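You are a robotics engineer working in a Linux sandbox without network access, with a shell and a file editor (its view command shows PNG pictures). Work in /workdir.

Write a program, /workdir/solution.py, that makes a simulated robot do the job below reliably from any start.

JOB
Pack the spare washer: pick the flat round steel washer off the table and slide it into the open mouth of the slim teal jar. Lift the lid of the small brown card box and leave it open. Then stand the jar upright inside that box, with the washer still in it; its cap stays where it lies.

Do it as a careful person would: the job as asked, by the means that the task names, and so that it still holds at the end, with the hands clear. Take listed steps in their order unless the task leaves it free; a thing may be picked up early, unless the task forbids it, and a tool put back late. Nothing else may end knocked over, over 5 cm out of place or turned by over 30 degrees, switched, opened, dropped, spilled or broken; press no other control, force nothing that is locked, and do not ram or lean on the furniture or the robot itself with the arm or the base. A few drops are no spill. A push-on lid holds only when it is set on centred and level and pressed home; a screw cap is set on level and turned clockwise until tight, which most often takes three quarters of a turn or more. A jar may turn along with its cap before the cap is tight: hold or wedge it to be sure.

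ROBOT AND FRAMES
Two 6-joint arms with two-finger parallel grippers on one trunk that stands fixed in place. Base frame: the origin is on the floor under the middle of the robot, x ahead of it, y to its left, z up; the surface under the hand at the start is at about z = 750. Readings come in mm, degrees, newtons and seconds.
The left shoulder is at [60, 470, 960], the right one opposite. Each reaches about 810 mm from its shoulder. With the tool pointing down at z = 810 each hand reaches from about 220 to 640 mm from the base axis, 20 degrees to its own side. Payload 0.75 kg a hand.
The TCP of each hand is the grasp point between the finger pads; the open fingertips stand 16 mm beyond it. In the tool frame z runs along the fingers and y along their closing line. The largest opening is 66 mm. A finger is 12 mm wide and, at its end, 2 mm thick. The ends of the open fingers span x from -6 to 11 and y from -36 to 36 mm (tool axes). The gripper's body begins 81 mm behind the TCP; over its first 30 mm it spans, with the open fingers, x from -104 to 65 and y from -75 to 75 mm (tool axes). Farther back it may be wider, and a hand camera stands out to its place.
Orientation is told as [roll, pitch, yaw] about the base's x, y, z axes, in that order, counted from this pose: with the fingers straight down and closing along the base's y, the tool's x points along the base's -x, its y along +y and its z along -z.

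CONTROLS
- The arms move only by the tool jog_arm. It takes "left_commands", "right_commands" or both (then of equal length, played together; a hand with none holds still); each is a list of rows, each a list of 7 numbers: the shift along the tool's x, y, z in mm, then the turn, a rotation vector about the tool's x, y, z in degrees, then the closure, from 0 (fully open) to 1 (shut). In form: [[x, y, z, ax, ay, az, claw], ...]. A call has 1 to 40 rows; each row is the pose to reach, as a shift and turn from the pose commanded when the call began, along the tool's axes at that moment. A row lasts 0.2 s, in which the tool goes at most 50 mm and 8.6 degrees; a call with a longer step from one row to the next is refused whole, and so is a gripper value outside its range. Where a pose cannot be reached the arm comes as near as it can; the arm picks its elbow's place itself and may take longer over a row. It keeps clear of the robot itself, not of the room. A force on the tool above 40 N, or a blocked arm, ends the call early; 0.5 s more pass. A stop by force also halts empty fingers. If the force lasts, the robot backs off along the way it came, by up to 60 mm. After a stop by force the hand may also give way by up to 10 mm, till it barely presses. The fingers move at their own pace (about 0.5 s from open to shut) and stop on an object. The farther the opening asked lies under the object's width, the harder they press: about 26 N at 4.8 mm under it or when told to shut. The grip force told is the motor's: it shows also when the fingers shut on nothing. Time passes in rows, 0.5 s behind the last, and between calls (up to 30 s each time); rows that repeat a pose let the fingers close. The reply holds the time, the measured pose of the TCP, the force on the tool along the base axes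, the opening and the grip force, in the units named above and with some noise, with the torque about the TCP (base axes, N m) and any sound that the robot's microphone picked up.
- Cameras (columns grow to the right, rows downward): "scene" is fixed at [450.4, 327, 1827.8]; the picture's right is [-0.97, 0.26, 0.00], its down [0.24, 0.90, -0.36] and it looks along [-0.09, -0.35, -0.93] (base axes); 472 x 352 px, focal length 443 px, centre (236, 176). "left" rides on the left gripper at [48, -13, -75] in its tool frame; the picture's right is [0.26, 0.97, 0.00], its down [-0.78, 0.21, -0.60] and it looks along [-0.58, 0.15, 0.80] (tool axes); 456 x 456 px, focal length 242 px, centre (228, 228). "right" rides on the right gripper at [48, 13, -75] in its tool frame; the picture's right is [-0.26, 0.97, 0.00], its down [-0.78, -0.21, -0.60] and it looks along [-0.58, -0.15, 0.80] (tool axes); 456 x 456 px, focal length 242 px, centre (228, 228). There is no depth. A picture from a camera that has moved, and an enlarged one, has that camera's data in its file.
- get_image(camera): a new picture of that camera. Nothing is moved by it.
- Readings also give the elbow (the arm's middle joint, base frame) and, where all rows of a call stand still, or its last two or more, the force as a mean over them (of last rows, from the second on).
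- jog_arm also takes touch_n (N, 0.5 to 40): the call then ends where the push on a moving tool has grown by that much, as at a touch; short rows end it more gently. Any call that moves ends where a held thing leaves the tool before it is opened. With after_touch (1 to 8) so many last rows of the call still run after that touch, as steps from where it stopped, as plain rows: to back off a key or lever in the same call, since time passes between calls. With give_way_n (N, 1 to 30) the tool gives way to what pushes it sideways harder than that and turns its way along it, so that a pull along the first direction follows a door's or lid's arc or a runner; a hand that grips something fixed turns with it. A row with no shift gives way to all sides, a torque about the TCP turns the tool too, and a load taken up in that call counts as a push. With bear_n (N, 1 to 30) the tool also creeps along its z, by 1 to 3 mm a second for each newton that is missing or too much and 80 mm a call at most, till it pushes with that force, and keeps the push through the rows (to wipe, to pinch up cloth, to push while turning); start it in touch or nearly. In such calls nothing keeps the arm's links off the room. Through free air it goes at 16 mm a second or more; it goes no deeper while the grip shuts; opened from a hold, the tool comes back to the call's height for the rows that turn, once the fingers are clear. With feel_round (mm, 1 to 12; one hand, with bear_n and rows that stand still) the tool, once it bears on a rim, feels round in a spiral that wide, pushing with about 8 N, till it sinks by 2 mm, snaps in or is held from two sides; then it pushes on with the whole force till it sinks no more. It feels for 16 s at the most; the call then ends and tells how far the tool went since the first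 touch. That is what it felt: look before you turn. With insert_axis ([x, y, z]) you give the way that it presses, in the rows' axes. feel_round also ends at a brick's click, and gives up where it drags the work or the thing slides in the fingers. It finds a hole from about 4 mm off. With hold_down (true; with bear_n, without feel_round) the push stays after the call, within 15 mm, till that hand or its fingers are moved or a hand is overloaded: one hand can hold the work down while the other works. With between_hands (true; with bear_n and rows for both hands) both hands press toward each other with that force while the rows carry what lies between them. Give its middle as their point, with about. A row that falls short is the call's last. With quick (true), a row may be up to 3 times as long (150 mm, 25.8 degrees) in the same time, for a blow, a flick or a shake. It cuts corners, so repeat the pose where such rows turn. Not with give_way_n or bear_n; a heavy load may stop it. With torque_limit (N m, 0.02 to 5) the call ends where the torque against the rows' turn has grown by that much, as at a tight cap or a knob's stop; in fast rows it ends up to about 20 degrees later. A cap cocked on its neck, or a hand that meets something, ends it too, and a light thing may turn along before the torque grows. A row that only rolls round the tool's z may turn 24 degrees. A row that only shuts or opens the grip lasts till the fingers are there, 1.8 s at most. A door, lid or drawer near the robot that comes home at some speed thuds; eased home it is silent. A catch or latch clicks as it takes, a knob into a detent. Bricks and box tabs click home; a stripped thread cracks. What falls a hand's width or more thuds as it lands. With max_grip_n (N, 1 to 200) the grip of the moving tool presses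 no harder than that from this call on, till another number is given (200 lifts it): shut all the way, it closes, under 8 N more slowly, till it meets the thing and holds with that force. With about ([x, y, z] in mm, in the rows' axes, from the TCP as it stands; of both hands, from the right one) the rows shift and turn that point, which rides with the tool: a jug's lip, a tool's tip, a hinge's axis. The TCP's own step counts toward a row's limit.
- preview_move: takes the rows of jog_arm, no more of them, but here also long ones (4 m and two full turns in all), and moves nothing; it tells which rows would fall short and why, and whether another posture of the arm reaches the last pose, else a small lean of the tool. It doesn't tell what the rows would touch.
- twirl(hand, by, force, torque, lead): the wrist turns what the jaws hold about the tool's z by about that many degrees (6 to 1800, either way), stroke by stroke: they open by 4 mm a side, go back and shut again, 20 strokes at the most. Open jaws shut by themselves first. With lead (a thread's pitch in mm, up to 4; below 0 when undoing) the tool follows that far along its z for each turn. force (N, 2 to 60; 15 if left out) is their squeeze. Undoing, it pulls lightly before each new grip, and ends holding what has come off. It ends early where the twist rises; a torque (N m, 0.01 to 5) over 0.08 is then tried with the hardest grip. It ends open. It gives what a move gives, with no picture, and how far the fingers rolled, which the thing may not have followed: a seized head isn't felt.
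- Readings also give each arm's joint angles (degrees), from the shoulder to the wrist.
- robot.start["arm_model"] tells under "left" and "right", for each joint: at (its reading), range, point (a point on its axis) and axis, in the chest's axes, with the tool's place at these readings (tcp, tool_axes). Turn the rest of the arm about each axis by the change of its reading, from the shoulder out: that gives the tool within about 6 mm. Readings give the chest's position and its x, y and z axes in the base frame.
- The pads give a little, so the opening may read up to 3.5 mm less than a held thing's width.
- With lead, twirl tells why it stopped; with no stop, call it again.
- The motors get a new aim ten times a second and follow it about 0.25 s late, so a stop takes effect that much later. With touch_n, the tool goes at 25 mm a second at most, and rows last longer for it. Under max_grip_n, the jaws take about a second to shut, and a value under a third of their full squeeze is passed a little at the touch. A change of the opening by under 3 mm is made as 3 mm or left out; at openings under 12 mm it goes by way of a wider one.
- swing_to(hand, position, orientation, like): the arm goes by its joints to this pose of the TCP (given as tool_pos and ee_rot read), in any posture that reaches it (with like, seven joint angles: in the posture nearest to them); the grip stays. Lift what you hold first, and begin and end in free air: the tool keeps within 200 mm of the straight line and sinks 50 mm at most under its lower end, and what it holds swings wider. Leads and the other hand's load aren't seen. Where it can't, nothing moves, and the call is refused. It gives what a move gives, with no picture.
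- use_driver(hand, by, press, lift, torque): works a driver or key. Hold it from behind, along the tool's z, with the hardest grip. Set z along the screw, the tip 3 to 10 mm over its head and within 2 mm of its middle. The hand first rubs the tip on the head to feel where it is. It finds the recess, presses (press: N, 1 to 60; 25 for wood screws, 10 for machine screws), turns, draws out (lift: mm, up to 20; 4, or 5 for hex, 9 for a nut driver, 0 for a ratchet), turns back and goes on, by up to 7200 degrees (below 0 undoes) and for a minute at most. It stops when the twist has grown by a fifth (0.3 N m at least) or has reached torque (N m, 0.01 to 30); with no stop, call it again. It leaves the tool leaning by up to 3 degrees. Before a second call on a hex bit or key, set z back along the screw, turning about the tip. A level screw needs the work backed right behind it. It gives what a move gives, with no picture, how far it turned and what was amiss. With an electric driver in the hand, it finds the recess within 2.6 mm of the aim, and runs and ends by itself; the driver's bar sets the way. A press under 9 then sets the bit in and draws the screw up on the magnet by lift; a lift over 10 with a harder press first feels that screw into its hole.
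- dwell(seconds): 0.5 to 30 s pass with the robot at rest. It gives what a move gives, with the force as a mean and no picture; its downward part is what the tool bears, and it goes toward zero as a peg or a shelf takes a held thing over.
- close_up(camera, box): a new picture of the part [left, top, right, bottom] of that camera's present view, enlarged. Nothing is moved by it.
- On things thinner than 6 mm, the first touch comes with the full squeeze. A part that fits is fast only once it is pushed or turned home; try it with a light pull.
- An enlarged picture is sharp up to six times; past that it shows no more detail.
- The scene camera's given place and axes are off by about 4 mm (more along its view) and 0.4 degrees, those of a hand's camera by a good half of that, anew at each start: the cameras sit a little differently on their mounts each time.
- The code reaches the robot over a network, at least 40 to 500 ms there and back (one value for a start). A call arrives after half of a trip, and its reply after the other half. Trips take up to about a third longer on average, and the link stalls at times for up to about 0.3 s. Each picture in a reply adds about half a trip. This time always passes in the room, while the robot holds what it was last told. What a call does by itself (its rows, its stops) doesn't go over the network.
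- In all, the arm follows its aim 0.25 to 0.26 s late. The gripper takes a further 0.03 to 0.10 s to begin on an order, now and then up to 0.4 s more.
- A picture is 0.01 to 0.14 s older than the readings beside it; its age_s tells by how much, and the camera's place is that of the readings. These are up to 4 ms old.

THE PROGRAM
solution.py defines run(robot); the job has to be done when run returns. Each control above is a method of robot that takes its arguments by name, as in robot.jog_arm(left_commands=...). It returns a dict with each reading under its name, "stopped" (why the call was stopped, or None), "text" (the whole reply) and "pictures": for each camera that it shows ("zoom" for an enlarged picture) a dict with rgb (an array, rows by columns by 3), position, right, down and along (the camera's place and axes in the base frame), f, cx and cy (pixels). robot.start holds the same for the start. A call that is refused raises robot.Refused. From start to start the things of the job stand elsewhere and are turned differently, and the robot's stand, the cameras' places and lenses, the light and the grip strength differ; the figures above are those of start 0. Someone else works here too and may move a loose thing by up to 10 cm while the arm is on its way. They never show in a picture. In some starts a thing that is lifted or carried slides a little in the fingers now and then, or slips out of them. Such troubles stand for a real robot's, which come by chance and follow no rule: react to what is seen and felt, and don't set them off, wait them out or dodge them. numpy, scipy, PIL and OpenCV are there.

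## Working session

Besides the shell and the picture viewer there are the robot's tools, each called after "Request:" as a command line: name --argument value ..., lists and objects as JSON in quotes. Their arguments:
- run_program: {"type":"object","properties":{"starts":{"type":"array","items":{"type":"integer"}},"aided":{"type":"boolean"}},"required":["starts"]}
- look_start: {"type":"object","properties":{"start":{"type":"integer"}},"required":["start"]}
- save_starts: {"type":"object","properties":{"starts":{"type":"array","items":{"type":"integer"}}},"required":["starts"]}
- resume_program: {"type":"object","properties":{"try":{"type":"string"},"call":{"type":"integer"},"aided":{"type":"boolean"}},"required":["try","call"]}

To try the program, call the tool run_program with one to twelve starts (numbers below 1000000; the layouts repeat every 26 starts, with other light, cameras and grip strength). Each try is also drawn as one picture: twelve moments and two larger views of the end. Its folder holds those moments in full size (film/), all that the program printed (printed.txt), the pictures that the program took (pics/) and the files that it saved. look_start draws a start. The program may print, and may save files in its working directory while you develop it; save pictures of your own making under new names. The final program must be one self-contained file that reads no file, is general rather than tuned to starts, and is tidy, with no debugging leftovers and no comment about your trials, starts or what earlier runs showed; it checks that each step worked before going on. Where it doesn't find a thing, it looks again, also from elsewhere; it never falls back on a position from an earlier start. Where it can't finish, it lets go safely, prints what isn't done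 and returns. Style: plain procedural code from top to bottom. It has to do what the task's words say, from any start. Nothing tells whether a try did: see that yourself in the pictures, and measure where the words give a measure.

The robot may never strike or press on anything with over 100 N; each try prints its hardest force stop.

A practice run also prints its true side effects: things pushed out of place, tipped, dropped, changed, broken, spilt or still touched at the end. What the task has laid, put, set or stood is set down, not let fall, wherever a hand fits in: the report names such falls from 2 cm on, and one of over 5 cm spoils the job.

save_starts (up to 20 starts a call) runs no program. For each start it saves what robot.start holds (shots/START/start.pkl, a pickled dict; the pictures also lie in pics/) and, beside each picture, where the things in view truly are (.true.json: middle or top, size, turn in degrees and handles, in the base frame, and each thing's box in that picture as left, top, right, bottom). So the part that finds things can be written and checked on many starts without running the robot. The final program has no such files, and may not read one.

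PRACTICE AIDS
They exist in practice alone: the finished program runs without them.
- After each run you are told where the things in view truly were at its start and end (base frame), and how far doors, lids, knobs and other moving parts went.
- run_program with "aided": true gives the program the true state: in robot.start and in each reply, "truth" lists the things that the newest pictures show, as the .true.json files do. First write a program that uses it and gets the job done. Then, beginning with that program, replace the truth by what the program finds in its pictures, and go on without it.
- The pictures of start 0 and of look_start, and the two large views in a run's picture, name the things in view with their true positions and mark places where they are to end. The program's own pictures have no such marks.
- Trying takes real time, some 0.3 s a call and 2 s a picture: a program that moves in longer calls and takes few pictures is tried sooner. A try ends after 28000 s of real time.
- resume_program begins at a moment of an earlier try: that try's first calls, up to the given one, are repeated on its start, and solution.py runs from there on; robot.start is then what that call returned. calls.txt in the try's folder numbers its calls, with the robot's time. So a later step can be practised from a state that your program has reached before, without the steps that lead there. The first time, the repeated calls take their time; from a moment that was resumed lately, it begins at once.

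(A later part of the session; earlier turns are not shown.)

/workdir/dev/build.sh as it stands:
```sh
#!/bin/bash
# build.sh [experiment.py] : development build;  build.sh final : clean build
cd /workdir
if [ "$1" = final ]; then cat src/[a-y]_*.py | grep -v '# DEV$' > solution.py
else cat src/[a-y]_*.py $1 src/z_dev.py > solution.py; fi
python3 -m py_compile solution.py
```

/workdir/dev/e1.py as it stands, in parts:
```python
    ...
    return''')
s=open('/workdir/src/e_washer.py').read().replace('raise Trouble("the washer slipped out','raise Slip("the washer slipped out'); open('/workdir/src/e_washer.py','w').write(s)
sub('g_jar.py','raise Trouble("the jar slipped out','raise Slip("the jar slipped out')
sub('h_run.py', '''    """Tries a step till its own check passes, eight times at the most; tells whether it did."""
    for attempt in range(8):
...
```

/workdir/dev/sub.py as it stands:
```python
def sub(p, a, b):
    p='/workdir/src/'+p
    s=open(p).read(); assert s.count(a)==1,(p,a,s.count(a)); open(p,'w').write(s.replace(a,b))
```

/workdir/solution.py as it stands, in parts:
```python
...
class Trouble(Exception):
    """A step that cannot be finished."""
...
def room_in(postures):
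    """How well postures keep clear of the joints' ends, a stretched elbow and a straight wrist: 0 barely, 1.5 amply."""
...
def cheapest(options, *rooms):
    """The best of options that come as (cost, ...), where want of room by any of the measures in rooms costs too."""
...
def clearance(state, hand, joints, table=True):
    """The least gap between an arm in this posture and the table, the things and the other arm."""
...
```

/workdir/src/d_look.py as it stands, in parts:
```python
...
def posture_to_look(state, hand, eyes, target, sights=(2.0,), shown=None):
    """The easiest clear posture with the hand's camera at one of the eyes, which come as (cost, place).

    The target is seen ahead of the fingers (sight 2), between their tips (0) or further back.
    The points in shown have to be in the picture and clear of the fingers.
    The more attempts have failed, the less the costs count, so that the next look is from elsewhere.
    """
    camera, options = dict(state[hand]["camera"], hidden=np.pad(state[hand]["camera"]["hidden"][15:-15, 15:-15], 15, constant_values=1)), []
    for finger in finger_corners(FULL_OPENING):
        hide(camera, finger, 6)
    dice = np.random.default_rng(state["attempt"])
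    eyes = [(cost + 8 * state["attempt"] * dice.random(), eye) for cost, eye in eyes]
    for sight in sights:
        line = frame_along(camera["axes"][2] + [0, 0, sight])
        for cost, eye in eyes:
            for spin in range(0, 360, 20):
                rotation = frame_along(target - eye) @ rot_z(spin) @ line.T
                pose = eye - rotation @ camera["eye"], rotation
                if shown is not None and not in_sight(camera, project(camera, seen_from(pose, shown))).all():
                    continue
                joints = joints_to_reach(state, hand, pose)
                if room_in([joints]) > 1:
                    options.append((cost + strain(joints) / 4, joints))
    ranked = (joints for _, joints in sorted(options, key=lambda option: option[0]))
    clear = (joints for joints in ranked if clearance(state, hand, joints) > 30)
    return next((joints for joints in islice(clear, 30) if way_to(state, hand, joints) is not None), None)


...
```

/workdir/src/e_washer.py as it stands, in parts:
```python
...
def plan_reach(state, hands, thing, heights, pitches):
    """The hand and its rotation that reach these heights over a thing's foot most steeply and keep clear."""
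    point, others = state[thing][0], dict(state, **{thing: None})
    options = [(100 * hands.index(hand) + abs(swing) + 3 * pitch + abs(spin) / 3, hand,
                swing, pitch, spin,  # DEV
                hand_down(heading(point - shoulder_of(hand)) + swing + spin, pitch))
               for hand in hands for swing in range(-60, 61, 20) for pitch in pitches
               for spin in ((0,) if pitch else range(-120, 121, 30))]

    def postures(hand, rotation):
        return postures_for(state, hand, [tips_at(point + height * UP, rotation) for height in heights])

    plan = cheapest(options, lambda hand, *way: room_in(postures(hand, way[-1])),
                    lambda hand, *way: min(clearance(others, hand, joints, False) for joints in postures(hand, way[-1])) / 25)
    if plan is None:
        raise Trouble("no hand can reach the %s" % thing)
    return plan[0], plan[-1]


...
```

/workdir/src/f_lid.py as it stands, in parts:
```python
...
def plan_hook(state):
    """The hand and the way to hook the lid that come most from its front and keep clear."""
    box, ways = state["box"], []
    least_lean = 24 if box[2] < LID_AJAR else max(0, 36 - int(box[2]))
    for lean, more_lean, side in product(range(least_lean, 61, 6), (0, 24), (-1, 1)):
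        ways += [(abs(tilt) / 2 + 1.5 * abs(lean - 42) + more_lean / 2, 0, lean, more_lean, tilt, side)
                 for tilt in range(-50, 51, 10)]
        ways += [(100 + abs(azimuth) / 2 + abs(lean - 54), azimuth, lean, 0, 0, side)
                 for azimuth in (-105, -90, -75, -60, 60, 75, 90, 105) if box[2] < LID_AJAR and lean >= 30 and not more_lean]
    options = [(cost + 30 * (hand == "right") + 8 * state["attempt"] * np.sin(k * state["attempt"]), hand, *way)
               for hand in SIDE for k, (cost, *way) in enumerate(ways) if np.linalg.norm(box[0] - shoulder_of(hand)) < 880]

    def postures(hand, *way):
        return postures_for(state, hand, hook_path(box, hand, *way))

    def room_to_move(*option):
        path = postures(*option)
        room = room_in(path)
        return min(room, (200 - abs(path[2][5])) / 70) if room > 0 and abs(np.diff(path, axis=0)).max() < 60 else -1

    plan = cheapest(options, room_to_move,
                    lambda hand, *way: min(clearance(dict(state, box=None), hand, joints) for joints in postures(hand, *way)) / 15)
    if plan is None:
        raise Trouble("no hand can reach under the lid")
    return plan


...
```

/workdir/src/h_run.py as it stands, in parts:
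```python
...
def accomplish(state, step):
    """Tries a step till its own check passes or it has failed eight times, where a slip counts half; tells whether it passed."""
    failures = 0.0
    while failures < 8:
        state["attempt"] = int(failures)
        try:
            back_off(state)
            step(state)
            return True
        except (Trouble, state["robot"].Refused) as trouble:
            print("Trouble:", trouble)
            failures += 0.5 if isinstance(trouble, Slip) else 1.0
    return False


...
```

Request:
run_program --starts '[83,84,85,86,87,88,89,90,91,92,93,94]' --aided true

```text
start 83: the program ran to its end; ended at 214 s after 127 calls; force stops 0; side effects: none; picture: runs/032_start83/film.png
truly, at the start (base frame, mm): washer middle [263.0, -149.0, 751.0], turned 37.0 degrees; teal jar top [361.0, 114.0, 754.0], turned -144.0 degrees; bolt box lid middle [482.0, 258.0, 801.0], turned to -0.0 degrees (shut 0.0, open 130.0); teal ribbed jar middle [361.0, 114.0, 847.0], turned -144.0 degrees; spares box top [481.0, 262.0, 754.0], turned 21.0 degrees
truly, at the end (base frame, mm): teal jar top [477.0, 262.0, 776.0], turned -123.0 degrees; bolt box lid middle [459.0, 318.0, 834.0], turned to 121.7 degrees (shut 0.0, open 130.0); teal ribbed jar middle [478.0, 262.0, 870.0], turned -123.0 degrees; spares box top [479.0, 264.0, 754.0], turned 20.0 degrees
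truly, parts that move: bolt box lid turns from 0 (shut) to 130 (open) degrees: -0 at the start, -0 to 121.7 on the way, 121.7 at the end
c127 The job is done.

start 84: the program ran to its end; ended at 229 s after 124 calls; force stops 0; side effects: none; picture: runs/032_start84/film.png
truly, at the start (base frame, mm): washer middle [316.0, -213.0, 751.0], turned 92.0 degrees; teal jar top [380.0, 78.0, 754.0], turned -106.0 degrees; bolt box lid middle [536.0, 254.0, 801.0], turned to -0.0 degrees (shut 0.0, open 130.0); teal ribbed jar middle [380.0, 78.0, 847.0], turned -106.0 degrees; spares box top [538.0, 251.0, 754.0], turned -154.0 degrees
truly, at the end (base frame, mm): teal jar top [545.0, 255.0, 776.0], turned -79.0 degrees; bolt box lid middle [564.0, 198.0, 833.0], turned to 123.5 degrees (shut 0.0, open 130.0); teal ribbed jar middle [546.0, 254.0, 870.0], turned -79.0 degrees; spares box top [538.0, 250.0, 754.0], turned -153.0 degrees
truly, parts that move: bolt box lid turns from 0 (shut) to 130 (open) degrees: -0 at the start, -0 to 123.5 on the way, 123.5 at the end
c15 Trouble: the washer is not where it was seen
c124 The job is done.

start 85: the program ran to its end; ended at 232 s after 116 calls; force stops 0; side effects: none; picture: runs/032_start85/film.png
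truly, at the start (base frame, mm): washer middle [452.0, -290.0, 751.0], turned 132.0 degrees; teal jar top [434.0, 119.0, 754.0], turned 61.0 degrees; bolt box lid middle [597.0, 199.0, 801.0], turned to -0.0 degrees (shut 0.0, open 130.0); teal ribbed jar middle [434.0, 119.0, 847.0], turned 61.0 degrees; spares box top [597.0, 195.0, 754.0], turned -179.0 degrees
truly, at the end (base frame, mm): teal jar top [596.0, 193.0, 776.0], turned 76.0 degrees; bolt box lid middle [598.0, 136.0, 834.0], turned to 121.8 degrees (shut 0.0, open 130.0); teal ribbed jar middle [598.0, 192.0, 870.0], turned 76.0 degrees; spares box top [597.0, 194.0, 754.0], turned -179.0 degrees; vice jaw middle [340.0, 680.0, 820.0], slid to 0.0 (shut 0.0, open 80.0)
truly, parts that move: bolt box lid turns from 0 (shut) to 130 (open) degrees: -0 at the start, -0 to 121.8 on the way, 121.8 at the end; vice jaw slides from 0 (shut) to 80 (open) mm: 0 at the start, 0 to 0 on the way, 0 at the end
c116 The job is done.

start 86: the program ran to its end; ended at 270 s after 135 calls; force stops 0; side effects: none; picture: runs/032_start86/film.png
truly, at the start (base frame, mm): washer middle [264.0, -332.0, 751.0], turned -29.0 degrees; bolt box lid middle [458.0, 102.0, 801.0], turned to -0.0 degrees (shut 0.0, open 130.0); teal ribbed jar middle [463.0, -74.0, 847.0], turned 155.0 degrees; spares box top [454.0, 103.0, 754.0], turned 73.0 degrees; bolt box middle [454.0, 103.0, 775.0], turned 73.0 degrees
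truly, at the end (base frame, mm): teal jar top [452.0, 103.0, 776.0], turned 164.0 degrees; bolt box lid middle [397.0, 120.0, 834.0], turned to 121.1 degrees (shut 0.0, open 130.0); teal ribbed jar middle [453.0, 101.0, 870.0], turned 164.0 degrees; spares box top [452.0, 104.0, 754.0], turned 74.0 degrees; tumbler middle [500.0, 512.0, 796.0], turned -90.0 degrees
truly, parts that move: bolt box lid turns from 0 (shut) to 130 (open) degrees: -0 at the start, -0 to 121.1 on the way, 121.1 at the end
c86 ! stopped: stopped in row 11 (left hand): the held thing left the tool; the commanded pose is now the
c86 Trouble: what the left hand held has slipped out
c135 The job is done.

start 87: the program ran to its end; ended at 213 s after 117 calls; force stops 0; side effects: none; picture: runs/032_start87/film.png
truly, at the start (base frame, mm): washer middle [373.0, -139.0, 751.0], turned 23.0 degrees; bolt box lid middle [594.0, 374.0, 801.0], turned to -0.0 degrees (shut 0.0, open 130.0); teal ribbed jar middle [459.0, 135.0, 847.0], turned 17.0 degrees
truly, at the end (base frame, mm): teal jar top [599.0, 371.0, 776.0], turned 42.0 degrees; bolt box lid middle [617.0, 315.0, 834.0], turned to 122.1 degrees (shut 0.0, open 130.0); teal ribbed jar middle [600.0, 370.0, 870.0], turned 42.0 degrees
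truly, parts that move: bolt box lid turns from 0 (shut) to 130 (open) degrees: -0 at the start, -0 to 122.1 on the way, 122.1 at the end; vice jaw slides from 0 (shut) to 80 (open) mm: 0 at the start, 0 to 0 on the way, 0 at the end
c25 ! stopped: stopped in row 1 (right hand): the held thing left the tool; the commanded pose is now the
c25 Trouble: what the right hand held has slipped out
c117 The job is done.

start 88: the program ran to its end; ended at 203 s after 112 calls; force stops 0; side effects: none; picture: runs/032_start88/film.png
truly, at the start (base frame, mm): washer middle [476.0, -170.0, 751.0], turned 74.0 degrees; teal jar top [327.0, 74.0, 754.0], turned 55.0 degrees; bolt box lid middle [566.0, 194.0, 801.0], turned to -0.0 degrees (shut 0.0, open 130.0); teal ribbed jar middle [327.0, 74.0, 847.0], turned 55.0 degrees; spares box top [569.0, 192.0, 754.0], turned -125.0 degrees
truly, at the end (base frame, mm): teal jar top [571.0, 191.0, 776.0], turned 82.0 degrees; bolt box lid middle [619.0, 157.0, 834.0], turned to 122.4 degrees (shut 0.0, open 130.0); teal ribbed jar middle [572.0, 191.0, 869.0], turned 82.0 degrees; spares box top [571.0, 191.0, 754.0], turned -125.0 degrees
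truly, parts that move: bolt box lid turns from 0 (shut) to 130 (open) degrees: -0 at the start, -0 to 122.4 on the way, 122.4 at the end
c112 The job is done.

start 89: the program ran to its end; ended at 214 s after 133 calls; force stops 0; side effects: none; picture: runs/032_start89/film.png
truly, at the start (base frame, mm): washer middle [371.0, -264.0, 751.0], turned 119.0 degrees; bolt box lid middle [504.0, 324.0, 801.0], turned to -0.0 degrees (shut 0.0, open 130.0); teal ribbed jar middle [395.0, 193.0, 847.0], turned -147.0 degrees; spares box top [500.0, 323.0, 754.0], turned 103.0 degrees; bolt box middle [500.0, 323.0, 775.0], turned 103.0 degrees
truly, at the end (base frame, mm): washer middle [503.0, 330.0, 778.0], turned 167.0 degrees; teal jar top [500.0, 318.0, 776.0], turned -125.0 degrees; bolt box lid middle [441.0, 309.0, 833.0], turned to 125.0 degrees (shut 0.0, open 130.0); teal ribbed jar middle [501.0, 318.0, 870.0], turned -125.0 degrees; spares box top [499.0, 323.0, 754.0], turned 103.0 degrees
truly, parts that move: bolt box lid turns from 0 (shut) to 130 (open) degrees: -0 at the start, -0 to 125 on the way, 125 at the end; vice jaw slides from 0 (shut) to 80 (open) mm: 0 at the start, 0 to 0 on the way, 0 at the end
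c17 Trouble: the washer is not where it was seen
c133 The job is done.

start 90: the program ran to its end; ended at 260 s after 118 calls; force stops 0; side effects: none; picture: runs/032_start90/film.png
truly, at the start (base frame, mm): washer middle [464.0, -126.0, 751.0], turned 160.0 degrees; bolt box lid middle [668.0, 216.0, 801.0], turned to -0.0 degrees (shut 0.0, open 130.0); teal ribbed jar middle [353.0, 2.0, 847.0], turned 102.0 degrees; spares box top [666.0, 212.0, 754.0], turned 152.0 degrees
truly, at the end (base frame, mm): teal jar top [677.0, 206.0, 777.0], turned 135.0 degrees; bolt box lid middle [638.0, 160.0, 834.0], turned to 122.0 degrees (shut 0.0, open 130.0); teal ribbed jar middle [675.0, 207.0, 870.0], turned 135.0 degrees
truly, parts that move: bolt box lid turns from 0 (shut) to 130 (open) degrees: -0 at the start, -0 to 122 on the way, 122 at the end
c118 The job is done.

start 91: the program ran to its end; ended at 253 s after 147 calls; force stops 0; side effects: none; picture: runs/032_start91/film.png
truly, at the start (base frame, mm): washer middle [422.0, -133.0, 751.0], turned -156.0 degrees; bolt box lid middle [603.0, 179.0, 801.0], turned to -0.0 degrees (shut 0.0, open 130.0); teal ribbed jar middle [431.0, 158.0, 847.0], turned 131.0 degrees; spares box top [605.0, 175.0, 754.0], turned -155.0 degrees
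truly, at the end (base frame, mm): washer middle [609.0, 195.0, 788.0], turned 104.0 degrees; teal jar top [601.0, 173.0, 777.0], turned 145.0 degrees; bolt box lid middle [629.0, 123.0, 835.0], turned to 119.3 degrees (shut 0.0, open 130.0); teal ribbed jar middle [607.0, 173.0, 870.0], turned 145.0 degrees; spares box top [605.0, 174.0, 754.0], turned -155.0 degrees; vice jaw middle [340.0, 680.0, 820.0], slid to 0.0 (shut 0.0, open 80.0)
truly, parts that move: bolt box lid turns from 0 (shut) to 130 (open) degrees: -0 at the start, -0 to 119.3 on the way, 119.3 at the end; vice jaw slides from 0 (shut) to 80 (open) mm: 0 at the start, 0 to 0 on the way, 0 at the end
c17 Trouble: the washer is not where it was seen
c111 ! caught [-4.1 -5.1 50.5] true centre [ -4.8  -3.2 148. ] foot [-4.4 -4.6 54. ] z [800.0, 996.0] tilt 1 lid 118.6
c147 The job is done.

start 92: the program ran to its end; ended at 244 s after 132 calls; force stops 0; side effects: none; picture: runs/032_start92/film.png
truly, at the start (base frame, mm): washer middle [368.0, -142.0, 751.0], turned -161.0 degrees; teal jar top [418.0, -55.0, 754.0], turned -97.0 degrees; bolt box lid middle [455.0, 142.0, 801.0], turned to -0.0 degrees (shut 0.0, open 130.0); teal ribbed jar middle [418.0, -55.0, 847.0], turned -97.0 degrees; spares box top [452.0, 145.0, 754.0], turned 47.0 degrees; bolt box middle [452.0, 145.0, 775.0], turned 47.0 degrees
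truly, at the end (base frame, mm): washer middle [441.0, 140.0, 777.0], turned -138.0 degrees; teal jar top [444.0, 144.0, 776.0], turned -91.0 degrees; bolt box lid middle [401.0, 184.0, 834.0], turned to 121.9 degrees (shut 0.0, open 130.0); teal ribbed jar middle [444.0, 144.0, 870.0], turned -91.0 degrees; spares box top [444.0, 145.0, 754.0], turned 48.0 degrees; vice jaw middle [340.0, 680.0, 820.0], slid to 0.0 (shut 0.0, open 80.0); vice screw bar middle [265.0, 680.0, 796.0], turned to 0.0 degrees (shut 0.0, open 200.0); tumbler middle [535.0, 550.0, 796.0], turned -90.0 degrees
truly, parts that move: bolt box lid turns from 0 (shut) to 130 (open) degrees: -0 at the start, -0 to 121.9 on the way, 121.9 at the end; vice jaw slides from 0 (shut) to 80 (open) mm: 0 at the start, 0 to 0 on the way, 0 at the end; vice screw bar turns from 0 (shut) to 200 (open) degrees: 0 at the start, 0 to 0 on the way, 0 at the end
c132 The job is done.

start 93: the program ran to its end; ended at 206 s after 107 calls; force stops 0; side effects: none; picture: runs/032_start93/film.png
truly, at the start (base frame, mm): washer middle [502.0, -281.0, 751.0], turned -131.0 degrees; bolt box lid middle [486.0, 220.0, 801.0], turned to -0.0 degrees (shut 0.0, open 130.0); teal ribbed jar middle [396.0, -4.0, 847.0], turned -44.0 degrees; spares box top [488.0, 223.0, 754.0], turned -39.0 degrees; bolt box middle [488.0, 223.0, 775.0], turned -39.0 degrees
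truly, at the end (base frame, mm): teal jar top [491.0, 222.0, 776.0], turned -20.0 degrees; bolt box lid middle [525.0, 269.0, 834.0], turned to 122.2 degrees (shut 0.0, open 130.0); teal ribbed jar middle [489.0, 220.0, 870.0], turned -20.0 degrees; spares box top [488.0, 224.0, 754.0], turned -40.0 degrees; vice jaw middle [340.0, 680.0, 820.0], slid to 0.0 (shut 0.0, open 80.0); vice screw bar middle [265.0, 680.0, 796.0], turned to 0.0 degrees (shut 0.0, open 200.0)
truly, parts that move: bolt box lid turns from 0 (shut) to 130 (open) degrees: -0 at the start, -0 to 122.2 on the way, 122.2 at the end; vice jaw slides from 0 (shut) to 80 (open) mm: 0 at the start, 0 to 0 on the way, 0 at the end; vice screw bar turns from 0 (shut) to 200 (open) degrees: 0 at the start, 0 to 0 on the way, 0 at the end
c107 The job is done.

start 94: the program ran to its end; ended at 194 s after 109 calls; force stops 0; side effects: none; picture: runs/032_start94/film.png
truly, at the start (base frame, mm): washer middle [446.0, -258.0, 751.0], turned -172.0 degrees; teal jar top [352.0, -74.0, 754.0], turned -174.0 degrees; bolt box lid middle [513.0, 340.0, 801.0], turned to -0.0 degrees (shut 0.0, open 130.0); teal ribbed jar middle [352.0, -74.0, 847.0], turned -174.0 degrees; bolt box middle [517.0, 342.0, 775.0], turned -62.0 degrees
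truly, at the end (base frame, mm): teal jar top [515.0, 344.0, 776.0], turned -127.0 degrees; bolt box lid middle [570.0, 370.0, 833.0], turned to 124.8 degrees (shut 0.0, open 130.0); teal ribbed jar middle [516.0, 344.0, 870.0], turned -127.0 degrees
truly, parts that move: bolt box lid turns from 0 (shut) to 130 (open) degrees: -0 at the start, -0 to 124.8 on the way, 124.8 at the end
c109 The job is done.
```

View /workdir/runs/032_start86/film.png

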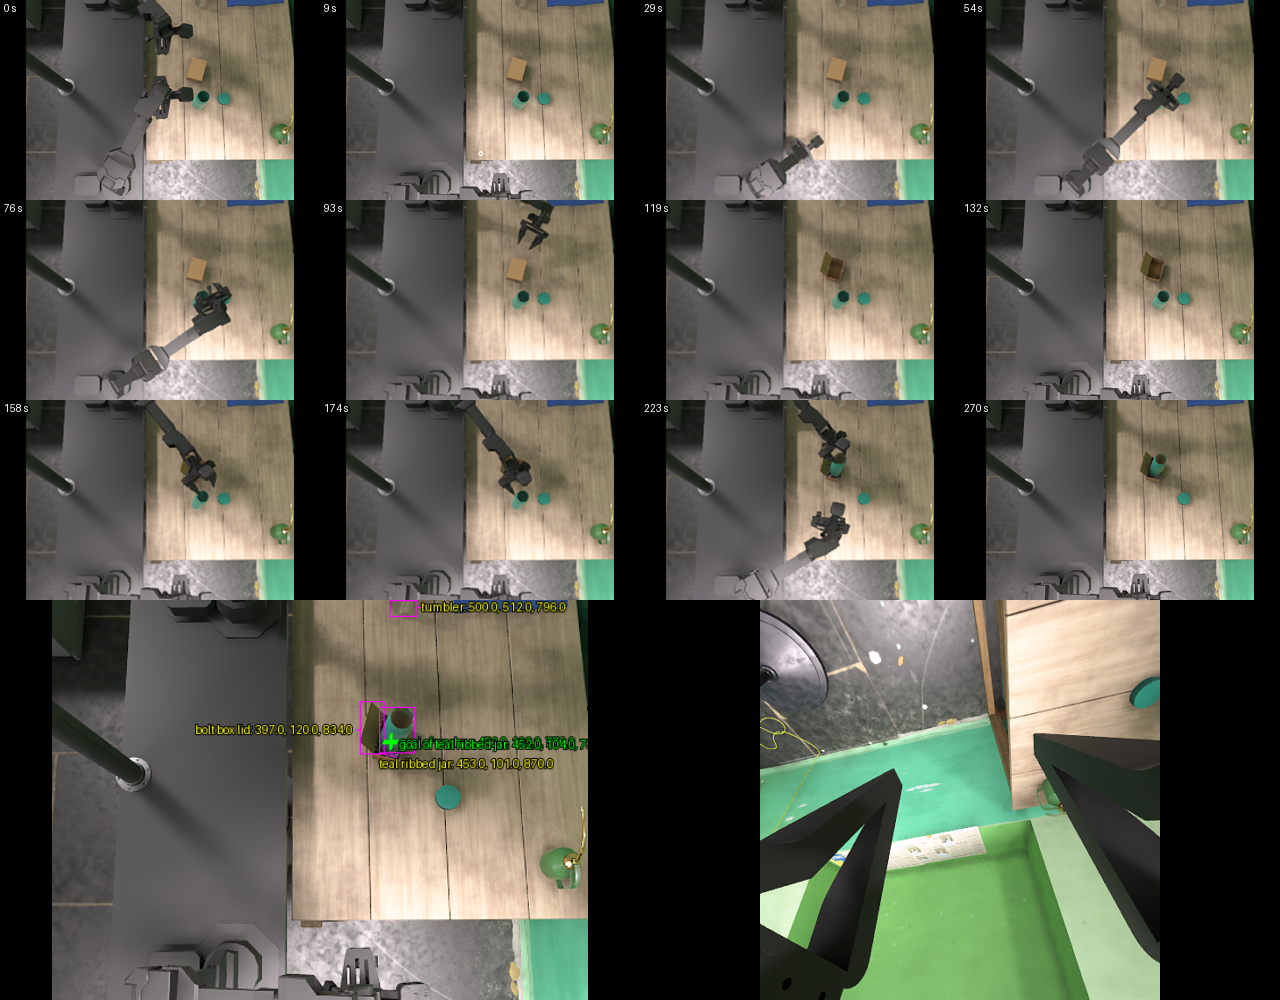

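```bash
cd /workdir; for s in 86 91; do echo == $s; grep -v "settle\|error" runs/032_start$s/dev.txt | cut -c1-190 | tail -75; done
```

```text
== 86
chosen ['right', 0, 20, 0] 1.5
 9 c33 fix right jar 0.86 [-0.2  1.4  0.9] [ 0.4 -0.1  0. ]
10 c36 fix right jar 0.93 [0.6 0.6 0.7] [ 0.1 -0.3  0. ]
  call 38 heard: thud
11 c42 fix right jar 0.8 [-4.9 -5.6 -1.6] [-1.2  1.2  0. ]
12 c44 fix right jar 0.88 [-4.  -1.5  0. ] [-0.1  0.5 -0. ]
13 c45 inside jar 0 [0. 0. 0.] [0. 0. 0.]
washer on floor 351.5
14 c49 search scene jar 0.94 [ 2.  -3.9  0.1] [ 0.2 -0.2  0. ]
caps [array([594., -52.])]
15 c52 search scene box 0.97 [ 1.  16.8  0.8] [0.  0.5 0.3] 0.0
16 c54 inspect box 1.0 [ 0.2 -1.3 -0.2] [ 0.9 -0.9 -2.3] 0.0
label 0.623888373374939 0.6222646832466125
lid 0.0 ((array([454.5, 102.6, 750. ]), array([[ 1. ,  0.3,  0. ],
       [-0.3,  1. ,  0. ],
       [ 0. ,  0. ,  1. ]]), -0.0), 800.0, 0)
chosen ['left', 0, 24, 0, -50, -1] 0.94
17 c56 fix left box 0.95 [-1.2 -3.1 -1.3] [ 1. -0. -0.] -0.0
18 c58 fix left box 0.95 [-2.   1.1 -1.9] [-1.   0.   0.4] 0.0
19 c60 fix left box 0.92 [-0.3  0.3 -0.3] [-0.5 -0.1  0.2] 0.0
20 c67 search scene box 0.88 [15.1 12.9 -0.6] [-0.   0.3  0.3] 120.7
21 c69 inspect box 0.98 [ 2.7  3.6 -0.4] [ 1.6 -0.4  0.1] 120.1
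lid 120.1 ((array([451.6, 103.9, 750. ]), array([[ 1. ,  0.3,  0. ],
       [-0.3,  1. ,  0. ],
       [ 0. ,  0. ,  1. ]]), 120.5), 800.0, 0)
22 c73 search scene jar 0.94 [ 2.  -4.   0.1] [ 0.2 -0.2  0. ]
caps [array([594., -52.])]
23 c76 search scene box 0.82 [15.2 12.8 -0.7] [-0.1  0.3 -0. ] 120.7
chosen ['left', 45] 1.45
24 c78 fix left jar 0.91 [ 0.3 -2.6  2.9] [-0.9 -0.   0. ]
25 c82 fix left jar 0.89 [-0.4 -0.7 -0.8] [-0.1 -0.1 -0. ]
26 c84 fix left jar 0.76 [-0.2  0.4  0.2] [ 0.2 -0.  -0. ]
shut on jar 54.0
! stopped: stopped in row 11 (left hand): the held thing left the tool; the commanded pose is now the
Trouble: what the left hand held has slipped out
27 c91 search scene jar 0.93 [ 2.3 -3.6  0.2] [ 0.2 -0.2 -0. ]
caps [array([594., -52.])]
28 c94 search scene box 0.81 [15.2 12.7 -0.7] [-0.1  0.3 -0. ] 120.7
chosen ['left', 40] 1.25
29 c96 fix left jar 0.88 [ 1.   0.6 -1.3] [-0.2  0.1  0. ]
30 c98 fix left jar 0.9 [-0.3 -1.   1.2] [-0.1 -0.1 -0. ]
31 c100 fix left jar 0.91 [-0.2 -0.3 -0. ] [ 0.  0. -0.]
32 c102 fix left jar 0.78 [-0.1  0.2  0.2] [ 0.1 -0.  -0. ]
shut on jar 54.0
33 c106 watch box 1.0 [ 7.8 15.8  8.6] [ 2.7 -1.6 -1.1] 120.7
34 c106 watch jar 0.87 [ 0.8 -3.7  1.6] [-0.1  0.4  0. ]
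   foot [  50.  -124.4   26.5] seen [  50.1 -124.3   28.4] tilt [0.1 0.2] eye [-217.7 -195.   285.5] true centre [  50.4 -122.8  124. ] foot [  50.4 -122.8   31. ] z [776.0, 972.0] tilt 0 li
35 c109 watch box 0.99 [-0.   0.3 -1.1] [0.2 0.1 0.2] 121.1
36 c109 watch jar 0.97 [2.6 2.2 0.5] [ 0.  -1.1 -0. ]
   foot [ 0.6 -3.1 66.3] seen [ 4.4  0.2 66.8] tilt [-1.1 -0.2] eye [-219.  -193.6  285.6] true centre [  0.6  -1.9 164. ] foot [ 1.5 -1.6 71. ] z [816.0, 1012.0] tilt 1 lid 120.5
37 c111 watch box 0.92 [  1.1 -17.2 -10.2] [-2.2  0.9 -0.7] 120.6
38 c111 watch jar 0.94 [1.8 2.5 1. ] [-0.9  0.7 -0. ]
   foot [ 1.6 -2.6 66.3] seen [ 1.6 -0.2 67.5] tilt [-0.6  0.1] eye [   6.  -367.1  325.6] true centre [  0.6  -1.9 164. ] foot [ 1.8 -2.6 71. ] z [816.0, 1012.0] tilt 1 lid 120.5
39 c113 watch box 0.91 [-0.7 -1.  -2.4] [-0.3 -0.1 -0.1] 120.3
40 c113 watch jar 0.91 [0.7 2.  0.8] [-0.4  0.4 -0. ]
   foot [ 0.  -1.6 59.5] seen [ 0.   0.4 60.3] tilt [0.1 0.1] eye [   7.8 -366.7  325. ] true centre [  0.3  -1.  157. ] foot [ 0.3 -1.  64. ] z [810.0, 1005.0] tilt 0 lid 120.5
41 c115 watch box 0.91 [ 0.1  0.2 -0.1] [-0.  0. -0.] 120.4
42 c115 watch jar 0.92 [0.7 1.6 0.8] [-0.3  0.1  0. ]
   foot [-0.2 -1.9 56.7] seen [-0.2 -0.2 57.4] tilt [ 0.2 -0. ] eye [   8.1 -367.   325. ] true centre [ -0.4  -2.2 154. ] foot [-0.4 -2.2 61. ] z [807.0, 1002.0] tilt 0 lid 120.5
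43 c117 watch box 0.92 [-0.  -0.2  0.2] [-0.  -0.1  0. ] 120.2
44 c117 watch jar 0.88 [0.8 2.1 0.6] [-0.3  0.1 -0. ]
   foot [ 0.7 -2.9 42.2] seen [ 0.7 -0.7 42.7] tilt [ 0.1 -0. ] eye [   8.4 -366.7  324.9] true centre [  0.8  -2.9 140. ] foot [ 0.8 -2.9 46. ] z [792.0, 987.0] tilt 0 lid 120.5
   down 4.398645791287777 [-0.5 -3.3 37.8] true centre [ -0.1  -3.2 136. ] foot [-0.1 -3.2 42. ] z [788.0, 983.0] tilt 0 lid 120.5
   down 4.471008177990598 [ 0.5 -3.4 33.3] true centre [ -0.1  -3.2 131. ] foot [ 0.8 -2.9 37. ] z [783.0, 979.0] tilt 1 lid 120.5
   down 4.837911179110279 [ 0.7 -2.5 28.5] true centre [  0.6  -1.9 126. ] foot [ 0.6 -1.9 33. ] z [778.0, 974.0] tilt 0 lid 120.5
   down 3.7695024631057095 [ 2.  -3.  24.7] true centre [  0.6  -1.9 122. ] foot [ 0.6 -1.9 29. ] z [775.0, 970.0] tilt 0 lid 120.5
   down 1.0930583673135743 [ 2.5 -2.4 23.6] true centre [  1.2  -0.7 121. ] foot [ 1.2 -0.7 28. ] z [774.0, 969.0] tilt 0 lid 120.5
   down 0.589520246952361 [ 2.7 -3.  23. ] true centre [  0.6  -1.9 121. ] foot [ 1.2 -0.7 27. ] z [773.0, 969.0] tilt 0 lid 120.6
45 c124 watch box 0.92 [ 0.1 -0.1  0. ] [-0. -0. -0.] 120.3
46 c124 watch jar 0.84 [-1.   3.6  0.3] [ 0.2  0.6 -0. ]
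   bedded [ 4.6 -4.9 21.4] [5.3, -2.7, -3.3] true centre [  1.8  -2.6 119. ] foot [ 0.6 -1.9 26. ] z [771.0, 967.0] tilt 1 lid 121.0
47 c132 watch box 0.92 [-0.  -0.3  0.1] [-0.1 -0.  -0. ] 120.8
48 c132 watch jar 0.87 [-3.   5.3  0.8] [ 1.   1.2 -0. ]
end [ 0.2 -0.6 22.2] [  4.2  -1.5 217.2] 120.8 true centre [  1.8  -2.6 120. ] foot [ 0.3 -1.  26. ] z [771.0, 968.0] tilt 1 lid 121.1
The job is done.
== 91
21 c67 fix left box 0.98 [-0.1 -0.  -1.9] [ 0.8 -0.3  0.2] 0.0
22 c69 fix left box 0.95 [-0.1  0.6 -1.1] [ 0.5 -0.4  0.3] 0.0
23 c76 search scene box 0.81 [17.8  1.5  0.1] [ 0.1 -0.1 -0. ] 118.5
24 c78 inspect box 1.0 [ -0.1 -15.    6.9] [-2.  -1.3 -1.1] 118.2
lid 118.2 ((array([605.6, 174.5, 750. ]), array([[-0.4, -0.9,  0. ],
       [ 0.9, -0.4,  0. ],
       [ 0. ,  0. ,  1. ]]), 118.6), 800.0, 0)
25 c82 search scene jar 0.89 [7.1 3.4 0.6] [ 0. -0. -0.]
caps [array([ 738., -104.])]
26 c85 search scene box 0.82 [17.7  1.5  0.1] [ 0.1 -0.1  0. ] 118.4
chosen ['left', 35] 1.5
27 c87 fix left jar 0.9 [-7.6 -9.5 -0.4] [-0.3  1.1 -0. ]
28 c89 fix left jar 0.95 [0.9 1.6 0.9] [ 0.1 -0.   0. ]
29 c91 fix left jar 0.95 [ 0.3  0.3 -0.5] [ 0.1 -0.   0. ]
30 c94 fix left jar 0.88 [1.  1.2 0.6] [ 0.1 -0.1  0. ]
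shut on jar 55.1
31 c98 watch box 0.99 [-7.5  7.2  4.5] [0.8 0.4 1.8] 118.4
32 c98 watch jar 1.0 [0.8 3.2 1.3] [ 1.5 -0.1 -0. ]
   foot [ 49.3 119.5  25.2] seen [ 49.6 119.4  26.4] tilt [-1.1  0.8] eye [-205.1  178.8  171.5] true centre [ 47.5 119.1 123. ] foot [ 47.9 117.8  29. ] z [775.0, 971.0] tilt 0 lid 118.6
33 c101 watch box 0.97 [0.4 0.4 0. ] [-0.1  0.  -0.1] 118.4
34 c101 watch jar 0.92 [-0.1  2.   0.7] [-0.2  0.1 -0. ]
   foot [ 3.4 -0.  65.8] seen [ 3.9 -0.5 66.5] tilt [-0.1 -0.1] eye [-205.4  178.8  170.8] true centre [  2.7  -1.3 163. ] foot [ 2.2  0.  69. ] z [815.0, 1011.0] tilt 1 lid 118.6
35 c103 watch box 0.98 [ 2.7 -7.4 -1.5] [0.6 0.4 0.1] 117.8
36 c103 watch jar 0.93 [ 3.5  1.  -1.2] [-2.1  0.4  0. ]
   foot [ 2.8 -0.4 65.6] seen [ 2.8 -3.6 64.7] tilt [ 1.5 -0.9] eye [  8.9 361.6 320.3] true centre [  2.7  -1.3 163. ] foot [ 2.2  0.  69. ] z [815.0, 1011.0] tilt 1 lid 118.6
37 c105 watch box 0.93 [-0.4 -0.4 -0.1] [-0.1  0.1 -0.2] 117.6
38 c105 watch jar 0.94 [ 2.6  1.7 -0.7] [ 0.1 -0.2  0. ]
   foot [ 0.3 -0.8 59.9] seen [ 0.3 -3.8 59.2] tilt [0.1 0. ] eye [  7.6 361.5 317.8] true centre [ -1.3  -0.5 157. ] foot [-0.4 -0.9 64. ] z [809.0, 1006.0] tilt 1 lid 118.6
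39 c107 watch box 0.97 [ 0.1 -0.  -0.1] [-0.1 -0.  -0. ] 117.6
40 c107 watch jar 0.9 [ 2.5  0.7 -0.6] [0. 0. 0.]
   foot [-1.4 -2.6 57.1] seen [-1.5 -5.1 56.5] tilt [0.2 0.4] eye [  7.3 361.6 317.9] true centre [ -3.1  -1.9 154. ] foot [-2.2 -2.3 61. ] z [806.0, 1003.0] tilt 1 lid 118.6
   nudge 1.4099828069154512 -2.117067295591927
   nudge -2.117067295591927 0.7975457763417513
41 c111 watch box 0.96 [ 0.2 -0.  -0. ] [-0.  -0.1 -0. ] 117.7
42 c111 watch jar 0.87 [ 2.8  0.6 -1. ] [ 0.  -0.2  0. ]
   foot [-4.1 -5.1 50.5] seen [-4.3 -7.9 49.4] tilt [0.8 0.8] eye [  7.  361.5 318.2] true centre [ -4.8  -3.2 148. ] foot [-4.4 -4.6 54. ] z [800.0, 996.0] tilt 1 lid 118.6
! caught [-4.1 -5.1 50.5] true centre [ -4.8  -3.2 148. ] foot [-4.4 -4.6 54. ] z [800.0, 996.0] tilt 1 lid 118.6
43 c113 watch box 0.95 [-0.2  0.1  0.2] [0.1 0.  0. ] 117.7
44 c113 watch jar 0.92 [ 2.1  1.6 -0.6] [-0.1  0.1  0. ]
   foot [-2.7 -2.3 65.6] seen [-2.7 -4.8 65. ] tilt [ 0.1 -0.3] eye [  7.4 361.2 318.1] true centre [ -5.3  -1.9 163. ] foot [-3.1 -1.9 69. ] z [815.0, 1011.0] tilt 1 lid 118.6
45 c115 watch box 1.0 [-3.8  8.3  0.6] [-0.3 -0.4  0.4] 118.4
46 c115 watch jar 0.93 [-0.6  1.4  0.7] [ 0.7  0.2 -0. ]
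   foot [-2.4 -1.5 65.5] seen [-1.2 -2.4 66.3] tilt [-0.1 -0.7] eye [-204.2  169.   178.8] true centre [ -5.3  -1.9 163. ] foot [-2.7 -1.  69. ] z [815.0, 1011.0] tilt 1 lid 118.6
47 c117 watch box 0.99 [ 0.3 -0.5 -1. ] [-0.2 -0.1 -0.1] 118.6
48 c117 watch jar 0.92 [-0.2 -0.4  0.9] [0.3 0.  0. ]
   foot [ 2.2 -2.7 70.1] seen [ 1.9 -2.4 71.1] tilt [ 0.1 -0. ] eye [-204.7  168.9  178.1] true centre [  0.5  -1.3 167. ] foot [ 1.9 -3.1 74. ] z [819.0, 1015.0] tilt 1 lid 118.6
49 c119 watch box 0.98 [ 3.1 -7.9 -2.5] [ 0.5  0.3 -0.1] 117.9
50 c119 watch jar 0.97 [ 3.9  2.4 -0.8] [ 0.1 -0.2 -0. ]
   foot [ 2.8 -3.4 70.1] seen [ 2.7 -7.3 69.3] tilt [0.2 0.1] eye [ 13.8 362.  322.3] true centre [  0.   -2.2 167. ] foot [ 1.9 -3.1 74. ] z [819.0, 1015.0] tilt 1 lid 118.6
51 c121 watch box 0.97 [-0.8 -0.   0.6] [-0.   0.1 -0.2] 117.7
52 c121 watch jar 0.91 [ 2.9  0.7 -0.6] [ 0.1 -0.4  0. ]
   foot [-1.4 -3.6 59.2] seen [-1.6 -6.6 58.6] tilt [ 0.2 -0.1] eye [ 12.1 362.  320.9] true centre [ -3.5  -2.8 157. ] foot [-1.3 -2.7 63. ] z [808.0, 1005.0] tilt 1 lid 118.6
53 c123 watch box 0.97 [ 0.  -0.1  0. ] [-0. -0. -0.] 117.8
54 c123 watch jar 0.91 [ 2.4  0.8 -0.8] [-0.  -0.1  0. ]
   foot [-1.1 -3.6 58.8] seen [-1.2 -6.  58. ] tilt [ 0.1 -0.1] eye [ 12.  361.8 321.1] true centre [ -3.1  -1.9 156. ] foot [-1.3 -2.7 63. ] z [808.0, 1004.0] tilt 1 lid 118.6
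   nudge 1.0991241202941207 -1.554856840663356
   nudge -1.554856840663356 -3.442717648338006
   nudge -3.442717648338006 -2.0722813354125487
   nudge -2.0722813354125487 -1.074563213010716
55 c129 watch box 0.97 [ 0.4  0.  -0.6] [ 0.1  0.1 -0. ] 117.6
56 c129 watch jar 0.82 [-3.7  2.3 -0.1] [0.6 1.5 0. ]
   foot [-1.9 -8.5 45.4] seen [-1.  -6.1 45.3] tilt [0.1 0.9] eye [ 12.5 362.4 321.4] true centre [ -3.5  -2.7 144. ] foot [-0.9 -1.8 50. ] z [795.0, 992.0] tilt 1 lid 118.7
   down -0.018864045056488976 [-1.  -7.9 45.4] true centre [ -3.1  -4.1 144. ] foot [-0.9 -1.8 50. ] z [795.0, 993.0] tilt 2 lid 118.7
   down 0.18222860158152798 [ -3.6 -10.9  45.2] true centre [ -3.5  -5.  144. ] foot [-0.9 -1.8 50. ] z [795.0, 993.0] tilt 2 lid 118.7
   down 15.612229999772921 [ 2.5 -3.8 29.6] true centre [ -1.3  -0.5 128. ] foot [ 1.3  2.7 35. ] z [779.0, 978.0] tilt 3 lid 118.7
   down 4.39315665144386 [ 0.7 -8.4 25.2] true centre [ -2.6  -3.2 123. ] foot [-0.4 -0.9 30. ] z [774.0, 972.0] tilt 2 lid 118.8
   down 1.9840977064085337 [ -1.9 -11.5  23.3] true centre [ -3.5  -5.  122. ] foot [ 0.  -2.2 28. ] z [772.0, 971.0] tilt 3 lid 118.8
   down 0.8836481717374909 [ -3.2 -12.4  22.4] true centre [ -3.5  -5.  121. ] foot [ 0.5 -1.3 27. ] z [771.0, 970.0] tilt 3 lid 118.8
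57 c136 watch box 0.96 [-0.6 -0.1  0.8] [-0.1 -0.  -0.1] 117.9
58 c136 watch jar 0.72 [-1.8  1.7 -2.3] [1.2 0.2 0. ]
   bedded [-3.2 -8.1 21.5] [-16.6, 10.0, -4.6] true centre [ -3.1  -1.8 120. ] foot [ 0.8  4.  27. ] z [770.0, 971.0] tilt 5 lid 119.2
59 c144 watch box 0.97 [-0.1 -0.   0.1] [-0.1 -0.  -0. ] 118.4
60 c144 watch jar 0.83 [-6.7  1.1 -0.1] [-0.4  2.1 -0. ]
end [ 0.6 -2.5 21.4] [ -1.1 -11.  216.2] 118.4 true centre [ -1.8  -1.4 120. ] foot [ 0.8  4.  27. ] z [770.0, 970.0] tilt 3 lid 119.3
The job is done.
```

```bash
cd /workdir/dev; cat > e2.py <<'EOF'
from sub import sub
sub('e_washer.py', '''                swing, pitch, spin,  # DEV
''', '')
sub('e_washer.py', '''    plan = cheapest(options, lambda hand, *way: room_in(postures(hand, way[-1])),
                    lambda hand, *way: min(clearance(others, hand, joints, False) for joints in postures(hand, way[-1])) / 25)
    if plan is None:
        raise Trouble("no hand can reach the %s" % thing)
    return plan[0], plan[-1]''', '''    def room_to_things(hand, rotation):
        return min(clearance(others, hand, joints, table=False) for joints in postures(hand, rotation)) / 25

    plan = cheapest(options, lambda *option: room_in(postures(*option)), room_to_things)
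    if plan is None:
        raise Trouble("no hand can reach the %s" % thing)
    return plan''')
sub('f_lid.py', '''    plan = cheapest(options, room_to_move,
                    lambda hand, *way: min(clearance(dict(state, box=None), hand, joints) for joints in postures(hand, *way)) / 15)
''', '''    def room_to_things(hand, *way):
        return min(clearance(dict(state, box=None), hand, joints) for joints in postures(hand, *way)) / 15

    plan = cheapest(options, room_to_move, room_to_things)
''')
sub('d_look.py', '''    camera, options = dict(state[hand]["camera"], hidden=np.pad(state[hand]["camera"]["hidden"][15:-15, 15:-15], 15, constant_values=1)), []
''', '''    camera, options = dict(state[hand]["camera"]), []
    camera["hidden"] = np.pad(camera["hidden"][15:-15, 15:-15], 15, constant_values=1)
''')
sub('h_run.py', '''    """Tries a step till its own check passes or it has failed eight times, where a slip counts half; tells whether it passed."""''',
'''    """Tries a step till its own check passes, and tells whether it did.

    It is given up after eight failures, among which a slip counts half.
    """''')
EOF
python3 e2.py; cd ..; dev/build.sh final; awk 'length>120{print FILENAME":"FNR": "length": "$0}' solution.py; wc solution.py; python3 -m pyflakes solution.py 2>&1 | head
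```

```text
solution.py:350: 124:         slope = np.stack([((project(view, points + 0.01 * axis) - pixels) * normals).sum(1) * 100 for axis in np.eye(3)], 1)
solution.py:450: 124:     beside = np.mean([np.sort(ring_samples(view, teal, grid, 42.0, 12, z)[0], 0)[:5] for z in (10.0, 100.0, JAR_H)], (0, 1))
solution.py:797: 123:     """The lowest way between two postures that keeps a wanted gap, else the clearest; returns its gap and its postures."""
solution.py:801: 125:         path = [joints for a, b in zip(stops, stops[1:]) if (a != b).any() for joints in postures_between(hand, a, b, speed)]
solution.py:815: 121:         gaps, paths = zip(*(way_between(state, hand, a, b, speed, wanted) for a, b in ((start, PARKED), (PARKED, goal))))
solution.py:1041: 123:             pose, share = align(view, OUTLINES[thing], guess, guess[0], spread, 30 if is_box else 10, EDGE_REACH[thing], 1)
solution.py:1213: 133:     eyes = [(abs(abs(aside) - 25) / 3 + abs(distance - 300) / 20, eye_at(middle, heading(box[1][:, 0]) + wall + aside, 40, distance))
solution.py:1217: 129:     return go_to_look(state, hands, clear, middle, shown=np.vstack([corners_of("box", (*box[:2], angle)) for angle in (0, 110)]))
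solution.py:1303: 125:                  for azimuth in (-105, -90, -75, -60, 60, 75, 90, 105) if box[2] < LID_AJAR and lean >= 30 and not more_lean]
solution.py:1305: 123:                for hand in SIDE for k, (cost, *way) in enumerate(ways) if np.linalg.norm(box[0] - shoulder_of(hand)) < 880]
 1704 10256 79579 solution.py
python3.13: No module named pyflakes
```

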